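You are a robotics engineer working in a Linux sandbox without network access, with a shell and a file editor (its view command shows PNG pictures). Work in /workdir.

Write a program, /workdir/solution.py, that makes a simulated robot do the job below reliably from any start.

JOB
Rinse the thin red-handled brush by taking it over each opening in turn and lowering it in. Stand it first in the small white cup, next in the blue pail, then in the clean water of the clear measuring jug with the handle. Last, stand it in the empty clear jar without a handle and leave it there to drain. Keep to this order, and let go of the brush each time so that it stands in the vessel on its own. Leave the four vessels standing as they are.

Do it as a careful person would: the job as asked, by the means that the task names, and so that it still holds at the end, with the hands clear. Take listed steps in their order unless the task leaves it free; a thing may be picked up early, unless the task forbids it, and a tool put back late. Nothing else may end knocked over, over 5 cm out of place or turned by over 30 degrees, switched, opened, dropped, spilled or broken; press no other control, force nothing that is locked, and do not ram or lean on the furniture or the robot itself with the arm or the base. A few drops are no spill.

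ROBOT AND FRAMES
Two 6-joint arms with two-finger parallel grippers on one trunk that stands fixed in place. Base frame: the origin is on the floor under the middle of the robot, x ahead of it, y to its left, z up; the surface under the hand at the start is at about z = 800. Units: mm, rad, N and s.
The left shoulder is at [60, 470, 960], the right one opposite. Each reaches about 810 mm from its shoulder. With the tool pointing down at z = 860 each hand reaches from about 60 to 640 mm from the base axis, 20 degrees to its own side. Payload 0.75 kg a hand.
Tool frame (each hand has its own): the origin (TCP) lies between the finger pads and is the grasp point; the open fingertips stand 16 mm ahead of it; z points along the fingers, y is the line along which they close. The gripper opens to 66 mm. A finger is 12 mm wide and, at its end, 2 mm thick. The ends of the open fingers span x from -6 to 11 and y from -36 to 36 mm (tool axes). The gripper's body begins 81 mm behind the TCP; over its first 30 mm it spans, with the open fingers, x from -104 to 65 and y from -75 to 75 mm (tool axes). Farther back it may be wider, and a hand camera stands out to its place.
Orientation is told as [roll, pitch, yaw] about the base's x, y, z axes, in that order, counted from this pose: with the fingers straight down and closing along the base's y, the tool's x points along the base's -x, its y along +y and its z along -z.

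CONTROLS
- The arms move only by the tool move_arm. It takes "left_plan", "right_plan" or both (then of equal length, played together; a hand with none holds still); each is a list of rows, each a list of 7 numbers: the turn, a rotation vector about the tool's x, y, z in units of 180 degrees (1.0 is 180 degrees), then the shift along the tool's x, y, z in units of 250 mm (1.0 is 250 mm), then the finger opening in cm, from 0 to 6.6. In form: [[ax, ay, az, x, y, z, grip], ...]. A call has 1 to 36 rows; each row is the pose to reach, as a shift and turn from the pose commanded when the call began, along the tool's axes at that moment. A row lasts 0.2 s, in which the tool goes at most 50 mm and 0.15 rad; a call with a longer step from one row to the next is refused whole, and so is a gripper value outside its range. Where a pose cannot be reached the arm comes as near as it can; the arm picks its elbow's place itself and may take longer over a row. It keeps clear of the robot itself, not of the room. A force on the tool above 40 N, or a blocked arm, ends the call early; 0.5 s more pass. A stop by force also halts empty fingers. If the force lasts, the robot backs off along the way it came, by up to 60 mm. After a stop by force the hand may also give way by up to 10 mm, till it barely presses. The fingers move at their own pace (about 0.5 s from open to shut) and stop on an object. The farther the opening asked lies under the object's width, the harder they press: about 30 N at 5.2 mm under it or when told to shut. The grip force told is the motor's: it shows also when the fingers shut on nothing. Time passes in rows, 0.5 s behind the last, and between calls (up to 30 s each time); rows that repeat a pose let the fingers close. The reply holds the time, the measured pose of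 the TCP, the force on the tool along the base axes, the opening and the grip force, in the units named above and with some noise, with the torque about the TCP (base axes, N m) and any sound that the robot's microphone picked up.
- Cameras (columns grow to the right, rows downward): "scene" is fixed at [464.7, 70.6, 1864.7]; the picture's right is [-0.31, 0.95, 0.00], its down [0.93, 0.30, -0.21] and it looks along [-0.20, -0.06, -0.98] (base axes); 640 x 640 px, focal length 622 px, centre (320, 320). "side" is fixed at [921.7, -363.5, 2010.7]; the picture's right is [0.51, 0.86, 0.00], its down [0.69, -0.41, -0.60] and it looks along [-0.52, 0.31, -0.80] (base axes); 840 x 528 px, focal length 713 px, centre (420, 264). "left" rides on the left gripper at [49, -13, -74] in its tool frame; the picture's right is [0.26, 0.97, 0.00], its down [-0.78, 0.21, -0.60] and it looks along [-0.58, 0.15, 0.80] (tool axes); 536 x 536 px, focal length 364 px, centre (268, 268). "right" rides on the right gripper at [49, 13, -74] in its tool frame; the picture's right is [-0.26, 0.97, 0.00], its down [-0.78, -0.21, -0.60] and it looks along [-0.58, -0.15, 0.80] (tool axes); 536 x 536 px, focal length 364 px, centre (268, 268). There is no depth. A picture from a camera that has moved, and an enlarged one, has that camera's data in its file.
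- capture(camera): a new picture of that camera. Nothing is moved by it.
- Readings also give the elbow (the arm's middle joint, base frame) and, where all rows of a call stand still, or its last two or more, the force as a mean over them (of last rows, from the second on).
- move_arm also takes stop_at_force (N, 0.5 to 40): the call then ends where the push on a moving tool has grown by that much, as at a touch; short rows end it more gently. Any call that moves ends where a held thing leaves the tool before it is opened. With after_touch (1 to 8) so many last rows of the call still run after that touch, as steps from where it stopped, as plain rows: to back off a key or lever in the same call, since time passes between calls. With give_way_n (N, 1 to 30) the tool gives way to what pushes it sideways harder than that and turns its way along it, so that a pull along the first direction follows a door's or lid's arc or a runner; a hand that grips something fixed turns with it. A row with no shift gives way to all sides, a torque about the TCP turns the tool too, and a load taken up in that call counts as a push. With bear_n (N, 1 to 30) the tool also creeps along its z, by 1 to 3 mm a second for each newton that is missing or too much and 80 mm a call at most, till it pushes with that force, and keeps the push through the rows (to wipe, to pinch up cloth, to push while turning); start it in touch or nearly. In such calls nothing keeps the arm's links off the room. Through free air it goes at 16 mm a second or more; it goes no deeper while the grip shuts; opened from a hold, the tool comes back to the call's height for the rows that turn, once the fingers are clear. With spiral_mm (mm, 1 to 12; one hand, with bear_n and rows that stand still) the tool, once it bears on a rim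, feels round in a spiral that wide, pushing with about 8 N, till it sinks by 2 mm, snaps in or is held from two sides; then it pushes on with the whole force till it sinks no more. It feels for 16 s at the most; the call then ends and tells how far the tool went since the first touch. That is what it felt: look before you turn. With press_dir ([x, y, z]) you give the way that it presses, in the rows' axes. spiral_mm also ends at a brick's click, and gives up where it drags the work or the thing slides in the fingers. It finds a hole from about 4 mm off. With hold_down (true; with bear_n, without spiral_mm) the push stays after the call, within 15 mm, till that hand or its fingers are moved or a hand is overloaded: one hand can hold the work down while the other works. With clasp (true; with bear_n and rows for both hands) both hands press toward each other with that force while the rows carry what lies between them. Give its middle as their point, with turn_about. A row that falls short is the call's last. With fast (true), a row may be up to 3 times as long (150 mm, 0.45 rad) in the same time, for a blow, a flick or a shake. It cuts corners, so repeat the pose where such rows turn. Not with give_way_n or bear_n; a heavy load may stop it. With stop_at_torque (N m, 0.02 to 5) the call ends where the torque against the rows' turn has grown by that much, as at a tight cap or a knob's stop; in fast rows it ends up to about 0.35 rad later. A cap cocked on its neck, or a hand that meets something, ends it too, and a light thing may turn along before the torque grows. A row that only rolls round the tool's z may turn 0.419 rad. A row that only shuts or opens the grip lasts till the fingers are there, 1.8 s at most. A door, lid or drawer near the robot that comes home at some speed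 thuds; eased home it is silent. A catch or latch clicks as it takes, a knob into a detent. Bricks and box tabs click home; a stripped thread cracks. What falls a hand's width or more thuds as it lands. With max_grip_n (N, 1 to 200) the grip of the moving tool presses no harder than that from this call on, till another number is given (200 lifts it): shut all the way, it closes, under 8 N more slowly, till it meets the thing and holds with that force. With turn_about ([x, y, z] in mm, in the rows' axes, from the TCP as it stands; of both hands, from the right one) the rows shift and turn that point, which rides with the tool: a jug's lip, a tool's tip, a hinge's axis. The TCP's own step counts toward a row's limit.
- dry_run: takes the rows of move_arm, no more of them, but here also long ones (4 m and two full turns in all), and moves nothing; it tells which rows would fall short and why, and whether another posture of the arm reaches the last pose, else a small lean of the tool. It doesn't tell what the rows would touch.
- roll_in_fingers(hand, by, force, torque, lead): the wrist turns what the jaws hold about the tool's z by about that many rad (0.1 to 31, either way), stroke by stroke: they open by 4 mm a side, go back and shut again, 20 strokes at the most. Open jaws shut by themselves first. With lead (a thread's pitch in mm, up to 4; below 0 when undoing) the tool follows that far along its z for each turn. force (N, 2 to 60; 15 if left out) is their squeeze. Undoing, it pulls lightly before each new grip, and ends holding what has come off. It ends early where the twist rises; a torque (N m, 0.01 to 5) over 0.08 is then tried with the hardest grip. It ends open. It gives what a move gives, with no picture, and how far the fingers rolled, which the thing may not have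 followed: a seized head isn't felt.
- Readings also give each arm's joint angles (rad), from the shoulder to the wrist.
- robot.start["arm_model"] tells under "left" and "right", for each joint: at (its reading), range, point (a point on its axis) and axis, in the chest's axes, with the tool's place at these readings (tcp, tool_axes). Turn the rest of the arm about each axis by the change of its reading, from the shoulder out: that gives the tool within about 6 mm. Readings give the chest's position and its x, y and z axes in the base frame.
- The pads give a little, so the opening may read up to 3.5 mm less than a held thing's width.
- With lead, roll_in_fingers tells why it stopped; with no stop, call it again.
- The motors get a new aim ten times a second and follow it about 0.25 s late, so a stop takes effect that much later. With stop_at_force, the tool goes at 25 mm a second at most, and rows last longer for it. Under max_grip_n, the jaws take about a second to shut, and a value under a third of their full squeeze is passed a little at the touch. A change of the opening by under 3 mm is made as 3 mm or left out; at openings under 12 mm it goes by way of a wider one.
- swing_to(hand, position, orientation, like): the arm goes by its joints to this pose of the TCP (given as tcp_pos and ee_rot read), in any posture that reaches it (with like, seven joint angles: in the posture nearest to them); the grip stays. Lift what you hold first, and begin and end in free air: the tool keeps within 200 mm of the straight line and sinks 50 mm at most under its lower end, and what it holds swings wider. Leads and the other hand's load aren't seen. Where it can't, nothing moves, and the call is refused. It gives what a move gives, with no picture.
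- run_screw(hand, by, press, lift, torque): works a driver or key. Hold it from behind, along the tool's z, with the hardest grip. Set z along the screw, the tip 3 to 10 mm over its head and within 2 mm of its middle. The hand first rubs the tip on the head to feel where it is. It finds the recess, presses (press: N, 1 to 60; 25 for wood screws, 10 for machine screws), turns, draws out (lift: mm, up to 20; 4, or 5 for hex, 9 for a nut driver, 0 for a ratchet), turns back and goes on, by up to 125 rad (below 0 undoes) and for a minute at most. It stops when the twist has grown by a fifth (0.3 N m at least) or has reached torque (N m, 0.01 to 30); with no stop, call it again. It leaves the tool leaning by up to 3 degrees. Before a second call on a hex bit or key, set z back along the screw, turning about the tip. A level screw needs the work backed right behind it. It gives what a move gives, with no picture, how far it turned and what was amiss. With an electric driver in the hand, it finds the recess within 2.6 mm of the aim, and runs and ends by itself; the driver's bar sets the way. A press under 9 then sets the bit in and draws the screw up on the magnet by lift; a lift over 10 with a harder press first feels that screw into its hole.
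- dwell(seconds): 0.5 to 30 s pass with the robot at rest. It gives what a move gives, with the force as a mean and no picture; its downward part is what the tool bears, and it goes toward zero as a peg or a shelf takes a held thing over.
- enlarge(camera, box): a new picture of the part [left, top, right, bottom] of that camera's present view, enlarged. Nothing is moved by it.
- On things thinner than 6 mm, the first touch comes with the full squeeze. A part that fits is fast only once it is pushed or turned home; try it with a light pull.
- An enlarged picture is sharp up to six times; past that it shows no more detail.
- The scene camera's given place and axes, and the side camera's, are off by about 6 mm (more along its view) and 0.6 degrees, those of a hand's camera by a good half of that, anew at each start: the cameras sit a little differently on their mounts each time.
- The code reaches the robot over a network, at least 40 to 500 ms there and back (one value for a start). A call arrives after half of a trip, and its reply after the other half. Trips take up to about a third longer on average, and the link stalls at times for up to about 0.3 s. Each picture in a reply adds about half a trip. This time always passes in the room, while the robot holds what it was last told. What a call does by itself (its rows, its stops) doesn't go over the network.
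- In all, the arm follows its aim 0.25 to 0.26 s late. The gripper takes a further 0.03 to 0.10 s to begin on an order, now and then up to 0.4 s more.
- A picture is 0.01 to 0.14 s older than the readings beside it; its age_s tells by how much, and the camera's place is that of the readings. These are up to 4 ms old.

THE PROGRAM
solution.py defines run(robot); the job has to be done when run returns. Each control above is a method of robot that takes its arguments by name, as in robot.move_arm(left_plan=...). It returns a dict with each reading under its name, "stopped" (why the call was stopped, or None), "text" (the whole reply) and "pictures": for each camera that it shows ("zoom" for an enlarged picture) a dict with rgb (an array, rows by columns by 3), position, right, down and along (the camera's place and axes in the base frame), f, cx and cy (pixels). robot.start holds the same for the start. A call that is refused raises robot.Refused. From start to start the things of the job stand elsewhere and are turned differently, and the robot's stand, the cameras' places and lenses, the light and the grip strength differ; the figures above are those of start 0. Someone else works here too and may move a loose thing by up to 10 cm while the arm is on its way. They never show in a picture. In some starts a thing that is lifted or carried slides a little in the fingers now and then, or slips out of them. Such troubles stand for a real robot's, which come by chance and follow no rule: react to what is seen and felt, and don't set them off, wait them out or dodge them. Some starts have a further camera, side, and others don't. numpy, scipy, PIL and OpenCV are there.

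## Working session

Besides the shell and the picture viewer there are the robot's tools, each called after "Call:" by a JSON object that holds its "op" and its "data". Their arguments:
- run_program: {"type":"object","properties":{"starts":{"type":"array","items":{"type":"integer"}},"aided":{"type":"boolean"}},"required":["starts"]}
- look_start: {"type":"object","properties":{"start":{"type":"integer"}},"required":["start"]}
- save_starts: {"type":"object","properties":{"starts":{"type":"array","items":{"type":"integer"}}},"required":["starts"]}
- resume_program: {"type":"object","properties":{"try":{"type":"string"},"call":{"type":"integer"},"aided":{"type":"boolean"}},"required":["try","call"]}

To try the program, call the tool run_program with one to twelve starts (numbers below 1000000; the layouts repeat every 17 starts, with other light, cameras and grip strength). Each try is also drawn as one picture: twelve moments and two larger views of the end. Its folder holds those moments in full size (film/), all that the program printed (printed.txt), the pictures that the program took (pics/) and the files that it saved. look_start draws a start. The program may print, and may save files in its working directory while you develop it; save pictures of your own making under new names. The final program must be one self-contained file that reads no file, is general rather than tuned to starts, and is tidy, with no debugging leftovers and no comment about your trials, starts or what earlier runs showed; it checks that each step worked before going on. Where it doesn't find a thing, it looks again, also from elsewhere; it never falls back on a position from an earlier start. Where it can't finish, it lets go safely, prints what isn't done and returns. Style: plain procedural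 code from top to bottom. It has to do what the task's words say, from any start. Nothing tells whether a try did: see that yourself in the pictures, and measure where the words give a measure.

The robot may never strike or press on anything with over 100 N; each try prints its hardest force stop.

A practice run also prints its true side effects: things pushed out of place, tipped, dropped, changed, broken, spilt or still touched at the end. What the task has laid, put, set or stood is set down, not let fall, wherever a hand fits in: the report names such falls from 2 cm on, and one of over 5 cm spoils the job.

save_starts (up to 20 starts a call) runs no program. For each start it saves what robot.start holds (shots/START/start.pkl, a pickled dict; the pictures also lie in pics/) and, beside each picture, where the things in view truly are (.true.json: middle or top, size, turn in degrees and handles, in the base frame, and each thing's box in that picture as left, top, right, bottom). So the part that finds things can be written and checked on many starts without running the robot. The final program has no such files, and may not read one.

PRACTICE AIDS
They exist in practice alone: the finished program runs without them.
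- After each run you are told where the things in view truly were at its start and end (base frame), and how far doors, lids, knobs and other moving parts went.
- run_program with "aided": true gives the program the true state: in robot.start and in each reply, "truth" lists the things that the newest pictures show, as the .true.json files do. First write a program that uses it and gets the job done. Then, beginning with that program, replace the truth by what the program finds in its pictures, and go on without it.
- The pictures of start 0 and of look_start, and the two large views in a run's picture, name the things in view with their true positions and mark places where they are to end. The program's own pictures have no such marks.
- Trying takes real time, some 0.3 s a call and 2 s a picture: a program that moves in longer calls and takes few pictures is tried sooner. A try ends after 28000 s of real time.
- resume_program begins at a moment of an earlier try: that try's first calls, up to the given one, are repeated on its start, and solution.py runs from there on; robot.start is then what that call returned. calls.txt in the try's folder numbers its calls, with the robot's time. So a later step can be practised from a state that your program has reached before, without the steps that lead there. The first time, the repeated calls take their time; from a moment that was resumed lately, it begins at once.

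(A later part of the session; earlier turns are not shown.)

Call:
{"op": "run_program", "data": {"starts": [100,101,102,103,104,105,106,107,108,109,110,111], "aided": true}}

```text
start 100: the program ran to its end; ended at 9 s after 6 calls; force stops 0; side effects: none; picture: runs/007_start100/film.png
truly, at the start (base frame, mm): red round brush middle [400.0, -170.0, 805.0], turned 90.0 degrees; mixing cup middle [511.0, -238.0, 836.0], turned 36.0 degrees; water pail middle [521.0, -34.0, 856.0], turned -94.0 degrees; measuring jug middle [558.0, 192.0, 872.0], turned 92.0 degrees; clear water jar middle [368.0, 164.0, 885.0], turned -104.0 degrees; pail's wire loop middle [617.0, -36.0, 898.0], turned to -0.0 degrees (shut 0.0, open 85.0)
truly, at the end (base frame, mm): red round brush middle [400.0, -170.0, 805.0], turned 90.0 degrees; mixing cup middle [511.0, -238.0, 836.0], turned 36.0 degrees; water pail middle [521.0, -34.0, 856.0], turned -94.0 degrees; measuring jug middle [558.0, 192.0, 872.0], turned 92.0 degrees; clear water jar middle [368.0, 164.0, 885.0], turned -104.0 degrees; hair dryer cord middle [484.0, -725.0, 807.0]; hair dryer middle [691.0, -670.0, 835.0], turned 0.0 degrees; hair dryer plug middle [370.0, -898.0, 930.0], turned 180.0 degrees
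truly, parts that move: pail's wire loop turns from 0 (shut) to 85 (open) degrees: -0 at the start, -0 to -0 on the way, -0 at the end
None [-0.38  0.04  1.32  0.55  1.95 -1.78] [  4.42   1.3    1.43 -13.8   -3.4    1.8 ]
None [ 0.38  0.04  1.32 -0.55  1.95  1.78] [ 0.58  1.91  1.74  8.79 -5.34  5.15]
[14, 21, 503, 640] (640, 640, 3) 652.7 (640, 640, 3) 674.8 330.9 309.1

start 101: the program ran to its end; ended at 11 s after 6 calls; force stops 0; side effects: none; picture: runs/007_start101/film.png
truly, at the start (base frame, mm): red round brush middle [400.0, -120.0, 805.0], turned 90.0 degrees; mixing cup middle [500.0, -95.0, 836.0], turned -70.0 degrees; water pail middle [518.0, 50.0, 856.0], turned 90.0 degrees; measuring jug middle [460.0, 369.0, 872.0], turned 124.0 degrees; clear water jar middle [360.0, 78.0, 885.0], turned -9.0 degrees; pail's wire loop middle [422.0, 45.0, 898.0], turned to -0.0 degrees (shut 0.0, open 85.0); hair dryer cord middle [484.0, -675.0, 807.0]
truly, at the end (base frame, mm): red round brush middle [400.0, -120.0, 805.0], turned 90.0 degrees; mixing cup middle [500.0, -95.0, 836.0], turned -70.0 degrees; water pail middle [518.0, 50.0, 856.0], turned 90.0 degrees; measuring jug middle [460.0, 369.0, 872.0], turned 124.0 degrees; clear water jar middle [360.0, 78.0, 885.0], turned -9.0 degrees; hair dryer cord middle [484.0, -675.0, 807.0]; hair dryer plug middle [370.0, -848.0, 930.0], turned 180.0 degrees; hair dryer middle [691.0, -620.0, 835.0], turned 0.0 degrees
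truly, parts that move: pail's wire loop turns from 0 (shut) to 85 (open) degrees: -0 at the start, -0 to -0 on the way, -0 at the end; dryer switch slides from 0 (shut) to 13 (open) mm: 0 at the start, 0 to 0 on the way, 0 at the end
None [-0.38  0.04  1.32  0.55  1.95 -1.78] [ 1.69  3.93  2.46 -8.91 -4.12  3.67]
None [ 0.38  0.04  1.32 -0.55  1.95  1.78] [ 0.95  1.18  8.96  3.93 -0.57  0.77]
[0, 130, 608, 640] (640, 640, 3) 879.2 (640, 640, 3) 925.5 336.8 303.2

start 102: the program ran to its end; ended at 10 s after 6 calls; force stops 0; side effects: none; picture: runs/007_start102/film.png
truly, at the start (base frame, mm): red round brush middle [350.0, -220.0, 805.0], turned 90.0 degrees; mixing cup middle [434.0, -233.0, 836.0], turned 59.0 degrees; water pail middle [468.0, -50.0, 856.0], turned 90.0 degrees; measuring jug middle [480.0, 165.0, 872.0], turned 90.0 degrees; clear water jar middle [310.0, 169.0, 885.0], turned 101.0 degrees; pail's wire loop middle [372.0, -55.0, 898.0], turned to -0.0 degrees (shut 0.0, open 85.0)
truly, at the end (base frame, mm): red round brush middle [350.0, -220.0, 805.0], turned 90.0 degrees; mixing cup middle [434.0, -233.0, 836.0], turned 59.0 degrees; water pail middle [468.0, -50.0, 856.0], turned 90.0 degrees; measuring jug middle [480.0, 165.0, 872.0], turned 90.0 degrees; clear water jar middle [310.0, 169.0, 885.0], turned 101.0 degrees; hair dryer middle [641.0, -720.0, 835.0], turned 0.0 degrees; hair dryer cord middle [434.0, -775.0, 807.0]
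truly, parts that move: pail's wire loop turns from 0 (shut) to 85 (open) degrees: -0 at the start, -0 to -0 on the way, -0 at the end; dryer switch slides from 0 (shut) to 13 (open) mm: 0 at the start, 0 to 0 on the way, 0 at the end
None [-0.38  0.04  1.32  0.55  1.95 -1.78] [ 1.84  4.18  1.62 -8.89  1.83  5.24]
None [ 0.38  0.04  1.32 -0.55  1.95  1.78] [  0.28 -10.59  14.16   8.74  -5.42  -0.16]
[0, 91, 569, 640] (640, 640, 3) 879.2 (640, 640, 3) 988.9 359.9 280.1

start 103: the program ran to its end; ended at 11 s after 6 calls; force stops 0; side effects: none; picture: runs/007_start103/film.png
truly, at the start (base frame, mm): red round brush middle [300.0, -120.0, 805.0], turned 90.0 degrees; mixing cup middle [434.0, -262.0, 836.0], turned 173.0 degrees; water pail middle [418.0, 50.0, 856.0], turned 90.0 degrees; measuring jug middle [419.0, 304.0, 872.0], turned 111.0 degrees; clear water jar middle [259.0, 243.0, 885.0], turned -5.0 degrees; pail's wire loop middle [322.0, 45.0, 898.0], turned to -0.0 degrees (shut 0.0, open 85.0)
truly, at the end (base frame, mm): red round brush middle [300.0, -120.0, 805.0], turned 90.0 degrees; mixing cup middle [434.0, -262.0, 836.0], turned 173.0 degrees; water pail middle [418.0, 50.0, 856.0], turned 90.0 degrees; measuring jug middle [419.0, 304.0, 872.0], turned 111.0 degrees; clear water jar middle [259.0, 243.0, 885.0], turned -5.0 degrees; dryer switch middle [553.0, -629.0, 855.0], slid to 0.0 (shut 0.0, open 13.0); hair dryer middle [591.0, -620.0, 835.0], turned 0.0 degrees; hair dryer cord middle [384.0, -675.0, 807.0]; hair dryer plug middle [270.0, -848.0, 930.0], turned 180.0 degrees
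truly, parts that move: pail's wire loop turns from 0 (shut) to 85 (open) degrees: -0 at the start, -0 to -0 on the way, -0 at the end; dryer switch slides from 0 (shut) to 13 (open) mm: 0 at the start, 0 to 0 on the way, 0 at the end
None [-0.38  0.04  1.32  0.55  1.95 -1.78] [ 1.82  8.72 -6.92 -8.77  3.33  2.12]
None [ 0.38  0.04  1.32 -0.55  1.95  1.78] [-0.93  9.06 -7.13  1.9  -0.33  0.75]
[0, 72, 514, 640] (640, 640, 3) 812.3 (640, 640, 3) 915.3 360.6 279.4

start 104: the program ran to its end; ended at 10 s after 6 calls; force stops 0; side effects: none; picture: runs/007_start104/film.png
truly, at the start (base frame, mm): red round brush middle [300.0, -220.0, 805.0], turned 90.0 degrees; mixing cup middle [396.0, -194.0, 836.0], turned 15.0 degrees; water pail middle [409.0, -36.0, 856.0], turned -179.0 degrees; measuring jug middle [430.0, 165.0, 872.0], turned 90.0 degrees; clear water jar middle [275.0, 113.0, 885.0], turned -3.0 degrees; pail's wire loop middle [416.0, -132.0, 898.0], turned to -0.0 degrees (shut 0.0, open 85.0)
truly, at the end (base frame, mm): red round brush middle [300.0, -220.0, 805.0], turned 90.0 degrees; mixing cup middle [396.0, -194.0, 836.0], turned 15.0 degrees; water pail middle [409.0, -36.0, 856.0], turned -179.0 degrees; measuring jug middle [430.0, 165.0, 872.0], turned 90.0 degrees; clear water jar middle [275.0, 113.0, 885.0], turned -3.0 degrees; hair dryer middle [591.0, -720.0, 835.0], turned 0.0 degrees; dryer switch middle [553.0, -729.0, 855.0], slid to 0.0 (shut 0.0, open 13.0); hair dryer cord middle [384.0, -775.0, 807.0]; pail's wire loop middle [416.0, -132.0, 898.0], turned to -0.0 degrees (shut 0.0, open 85.0)
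truly, parts that move: pail's wire loop turns from 0 (shut) to 85 (open) degrees: -0 at the start, -0 to -0 on the way, -0 at the end; dryer switch slides from 0 (shut) to 13 (open) mm: 0 at the start, 0 to 0 on the way, 0 at the end
None [-0.38  0.04  1.32  0.55  1.95 -1.78] [  1.41   1.04   1.79 -10.83  -2.49  -0.27]
None [ 0.38  0.04  1.32 -0.55  1.95  1.78] [ 0.59  4.2   2.84 10.87 -7.67  3.38]
[194, 72, 613, 640] (640, 640, 3) 658.7 (640, 640, 3) 742.2 279.4 279.4

start 105: the program ran to its end; ended at 10 s after 6 calls; force stops 0; side effects: none; picture: runs/007_start105/film.png
truly, at the start (base frame, mm): red round brush middle [350.0, -170.0, 805.0], turned 90.0 degrees; mixing cup middle [427.0, -288.0, 836.0], turned 155.0 degrees; water pail middle [468.0, 0.0, 856.0], turned 90.0 degrees; measuring jug middle [418.0, 301.0, 872.0], turned -33.0 degrees; clear water jar middle [330.0, 120.0, 885.0], turned 90.0 degrees; pail's wire loop middle [372.0, -5.0, 898.0], turned to -0.0 degrees (shut 0.0, open 85.0)
truly, at the end (base frame, mm): red round brush middle [350.0, -170.0, 805.0], turned 90.0 degrees; mixing cup middle [427.0, -288.0, 836.0], turned 155.0 degrees; water pail middle [468.0, 0.0, 856.0], turned 90.0 degrees; measuring jug middle [418.0, 301.0, 872.0], turned -33.0 degrees; clear water jar middle [330.0, 120.0, 885.0], turned 90.0 degrees; hair dryer middle [641.0, -670.0, 835.0], turned 0.0 degrees; hair dryer cord middle [435.0, -725.0, 807.0]
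truly, parts that move: pail's wire loop turns from 0 (shut) to 85 (open) degrees: -0 at the start, -0 to -0 on the way, -0 at the end
None [-0.38  0.04  1.32  0.55  1.95 -1.78] [ 1.41  6.16 -4.06 -6.88  1.29  1.58]
None [ 0.38  0.04  1.32 -0.55  1.95  1.78] [-1.41 -2.83  2.91  6.88 -3.7  -3.59]
[62, 91, 640, 640] (640, 640, 3) 628.4 (640, 640, 3) 695.9 285.7 285.7

start 106: the program ran to its end; ended at 9 s after 6 calls; force stops 0; side effects: none; picture: runs/007_start106/film.png
truly, at the start (base frame, mm): red round brush middle [350.0, -220.0, 805.0], turned 90.0 degrees; mixing cup middle [519.0, -214.0, 836.0], turned -55.0 degrees; water pail middle [468.0, -50.0, 856.0], turned 90.0 degrees; measuring jug middle [449.0, 237.0, 872.0], turned -91.0 degrees; clear water jar middle [306.0, 78.0, 885.0], turned 86.0 degrees; pail's wire loop middle [372.0, -55.0, 898.0], turned to -0.0 degrees (shut 0.0, open 85.0)
truly, at the end (base frame, mm): red round brush middle [350.0, -220.0, 805.0], turned 90.0 degrees; mixing cup middle [519.0, -214.0, 836.0], turned -55.0 degrees; water pail middle [468.0, -50.0, 856.0], turned 90.0 degrees; measuring jug middle [449.0, 237.0, 872.0], turned -91.0 degrees; clear water jar middle [306.0, 78.0, 885.0], turned 86.0 degrees; hair dryer middle [641.0, -720.0, 835.0], turned 0.0 degrees; hair dryer cord middle [434.0, -775.0, 807.0]
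truly, parts that move: pail's wire loop turns from 0 (shut) to 85 (open) degrees: -0 at the start, -0 to -0 on the way, -0 at the end
None [-0.38  0.04  1.32  0.55  1.95 -1.78] [ 2.21  8.55 -6.44 -4.91 -0.62  6.4 ]
None [ 0.38  0.04  1.32 -0.55  1.95  1.78] [ 0.67  5.79  3.86  4.01 -4.15  0.8 ]
[137, 99, 606, 640] (640, 640, 3) 617.8 (640, 640, 3) 730.8 261.4 261.4

start 107: the program ran to its end; ended at 9 s after 6 calls; force stops 0; side effects: none; picture: runs/007_start107/film.png
truly, at the start (base frame, mm): red round brush middle [350.0, -170.0, 805.0], turned 90.0 degrees; mixing cup middle [486.0, -231.0, 836.0], turned -20.0 degrees; water pail middle [468.0, 0.0, 856.0], turned 90.0 degrees; measuring jug middle [460.0, 312.0, 872.0], turned 53.0 degrees; clear water jar middle [330.0, 120.0, 885.0], turned 90.0 degrees; pail's wire loop middle [372.0, -5.0, 898.0], turned to -0.0 degrees (shut 0.0, open 85.0)
truly, at the end (base frame, mm): red round brush middle [350.0, -170.0, 805.0], turned 90.0 degrees; mixing cup middle [486.0, -231.0, 836.0], turned -20.0 degrees; water pail middle [468.0, 0.0, 856.0], turned 90.0 degrees; measuring jug middle [460.0, 312.0, 872.0], turned 53.0 degrees; clear water jar middle [330.0, 120.0, 885.0], turned 90.0 degrees; hair dryer middle [641.0, -670.0, 835.0], turned 0.0 degrees; hair dryer cord middle [434.0, -725.0, 807.0]
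truly, parts that move: pail's wire loop turns from 0 (shut) to 85 (open) degrees: -0 at the start, -0 to -0 on the way, -0 at the end
None [-0.38  0.04  1.32  0.55  1.95 -1.78] [  6.15   1.28   9.   -10.95  -7.75   6.25]
None [ 0.38  0.04  1.32 -0.55  1.95  1.78] [ -8.67   7.96 -11.46   4.93  -4.2   -8.59]
[0, 278, 623, 600] (640, 640, 3) 642.1 (640, 640, 3) 659.6 328.7 311.3

start 108: the program ran to its end; ended at 12 s after 6 calls; force stops 0; side effects: none; picture: runs/007_start108/film.png
truly, at the start (base frame, mm): red round brush middle [400.0, -170.0, 805.0], turned 90.0 degrees; mixing cup middle [573.0, -299.0, 836.0], turned 108.0 degrees; water pail middle [518.0, 0.0, 856.0], turned 90.0 degrees; measuring jug middle [530.0, 215.0, 872.0], turned 90.0 degrees; clear water jar middle [387.0, 196.0, 885.0], turned -75.0 degrees; pail's wire loop middle [422.0, -5.0, 898.0], turned to -0.0 degrees (shut 0.0, open 85.0)
truly, at the end (base frame, mm): red round brush middle [400.0, -170.0, 805.0], turned 90.0 degrees; mixing cup middle [573.0, -299.0, 836.0], turned 108.0 degrees; water pail middle [518.0, 0.0, 856.0], turned 90.0 degrees; measuring jug middle [530.0, 215.0, 872.0], turned 90.0 degrees; clear water jar middle [387.0, 196.0, 885.0], turned -75.0 degrees; hair dryer cord middle [484.0, -725.0, 807.0]; hair dryer middle [691.0, -670.0, 835.0], turned 0.0 degrees; hair dryer plug middle [370.0, -898.0, 930.0], turned 180.0 degrees
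truly, parts that move: pail's wire loop turns from 0 (shut) to 85 (open) degrees: -0 at the start, -0 to -0 on the way, -0 at the end; dryer switch slides from 0 (shut) to 13 (open) mm: 0 at the start, 0 to 0 on the way, 0 at the end
None [-0.38  0.04  1.32  0.55  1.95 -1.78] [ 2.12  1.53  6.5  -8.78 -1.02  0.25]
None [ 0.38  0.04  1.32 -0.55  1.95  1.78] [-2.1   6.8  -1.11  6.83 -7.21  0.46]
[41, 129, 621, 633] (640, 640, 3) 576.5 (640, 640, 3) 636.1 307.9 286.9

start 109: the program ran to its end; ended at 10 s after 6 calls; force stops 0; side effects: none; picture: runs/007_start109/film.png
truly, at the start (base frame, mm): red round brush middle [350.0, -170.0, 805.0], turned 90.0 degrees; mixing cup middle [414.0, -176.0, 836.0], turned 87.0 degrees; water pail middle [468.0, 0.0, 856.0], turned 90.0 degrees; measuring jug middle [425.0, 319.0, 872.0], turned -77.0 degrees; clear water jar middle [330.0, 120.0, 885.0], turned 90.0 degrees; pail's wire loop middle [372.0, -5.0, 898.0], turned to -0.0 degrees (shut 0.0, open 85.0)
truly, at the end (base frame, mm): red round brush middle [350.0, -170.0, 805.0], turned 90.0 degrees; mixing cup middle [414.0, -176.0, 836.0], turned 87.0 degrees; water pail middle [468.0, 0.0, 856.0], turned 90.0 degrees; measuring jug middle [425.0, 319.0, 872.0], turned -77.0 degrees; clear water jar middle [330.0, 120.0, 885.0], turned 90.0 degrees; hair dryer middle [641.0, -670.0, 835.0], turned 0.0 degrees; hair dryer cord middle [434.0, -725.0, 807.0]
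truly, parts that move: pail's wire loop turns from 0 (shut) to 85 (open) degrees: -0 at the start, -0 to -0 on the way, -0 at the end
None [-0.38  0.04  1.32  0.55  1.95 -1.78] [  2.41  11.13 -14.04  -4.88   4.29   1.59]
None [ 0.38  0.04  1.32 -0.55  1.95  1.78] [-4.41 -0.66  2.62 10.85 -2.59 -5.66]
[0, 202, 606, 640] (640, 640, 3) 679.2 (640, 640, 3) 717.3 338.0 302.0

start 110: the program ran to its end; ended at 10 s after 6 calls; force stops 0; side effects: none; picture: runs/007_start110/film.png
truly, at the start (base frame, mm): red round brush middle [350.0, -170.0, 805.0], turned 90.0 degrees; mixing cup middle [442.0, -247.0, 836.0], turned -141.0 degrees; water pail middle [468.0, 0.0, 856.0], turned 90.0 degrees; measuring jug middle [430.0, 281.0, 872.0], turned 170.0 degrees; clear water jar middle [330.0, 120.0, 885.0], turned 90.0 degrees; pail's wire loop middle [372.0, -5.0, 898.0], turned to -0.0 degrees (shut 0.0, open 85.0)
truly, at the end (base frame, mm): red round brush middle [350.0, -170.0, 805.0], turned 90.0 degrees; mixing cup middle [442.0, -247.0, 836.0], turned -141.0 degrees; water pail middle [468.0, 0.0, 856.0], turned 90.0 degrees; measuring jug middle [430.0, 281.0, 872.0], turned 170.0 degrees; clear water jar middle [330.0, 120.0, 885.0], turned 90.0 degrees; hair dryer middle [641.0, -670.0, 835.0], turned 0.0 degrees; hair dryer cord middle [434.0, -725.0, 807.0]
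truly, parts that move: pail's wire loop turns from 0 (shut) to 85 (open) degrees: -0 at the start, -0 to -0 on the way, -0 at the end
None [-0.38  0.04  1.32  0.55  1.95 -1.78] [ 1.09  4.07 -0.03 -8.91 -3.51 -0.67]
None [ 0.38  0.04  1.32 -0.55  1.95  1.78] [-2.47  3.8   2.16  6.85 -2.63  0.29]
[0, 257, 640, 640] (640, 640, 3) 634.1 (640, 640, 3) 634.1 320.0 320.0

start 111: the program ran to its end; ended at 10 s after 6 calls; force stops 0; side effects: none; picture: runs/007_start111/film.png
truly, at the start (base frame, mm): red round brush middle [350.0, -120.0, 805.0], turned 90.0 degrees; mixing cup middle [425.0, -185.0, 836.0], turned -128.0 degrees; water pail middle [468.0, 50.0, 856.0], turned 90.0 degrees; measuring jug middle [410.0, 337.0, 872.0], turned 146.0 degrees; clear water jar middle [314.0, 171.0, 885.0], turned 173.0 degrees; pail's wire loop middle [372.0, 45.0, 898.0], turned to -0.0 degrees (shut 0.0, open 85.0)
truly, at the end (base frame, mm): red round brush middle [350.0, -120.0, 805.0], turned 90.0 degrees; mixing cup middle [425.0, -185.0, 836.0], turned -128.0 degrees; water pail middle [468.0, 50.0, 856.0], turned 90.0 degrees; measuring jug middle [410.0, 337.0, 872.0], turned 146.0 degrees; clear water jar middle [314.0, 171.0, 885.0], turned 173.0 degrees; hair dryer cord middle [435.0, -675.0, 807.0]; hair dryer middle [641.0, -620.0, 835.0], turned 0.0 degrees; hair dryer plug middle [320.0, -848.0, 930.0], turned -180.0 degrees
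truly, parts that move: pail's wire loop turns from 0 (shut) to 85 (open) degrees: -0 at the start, -0 to -0 on the way, -0 at the end; dryer switch slides from 0 (shut) to 13 (open) mm: 0 at the start, 0 to 0 on the way, 0 at the end
None [-0.38  0.04  1.32  0.55  1.95 -1.78] [-2.49  8.48 -7.41 -4.87  3.25 -0.31]
None [ 0.38  0.04  1.32 -0.55  1.95  1.78] [-2.51  2.72  4.4   4.88 -7.8   5.34]
[0, 49, 556, 640] (640, 640, 3) 652.5 (640, 640, 3) 706.6 346.5 293.5
```

```bash
cd /workdir; python - <<'E'
import pickle,numpy as np,cv2
rows=[]
for s in (100,101,104,107):
    L=pickle.load(open(f'runs/007_start{s}/log.pkl','rb'))
    rows.append(np.vstack([cv2.resize(L['scene']['pictures']['zoom']['rgb'],(500,500),interpolation=cv2.INTER_AREA)]+[cv2.resize(L[h]['pictures'][h]['rgb'],(500,500),interpolation=cv2.INTER_AREA) for h in ('right','left')]))
cv2.imwrite('dev/t.png',np.hstack(rows)[...,::-1])
E
```

```text
(no output)
```

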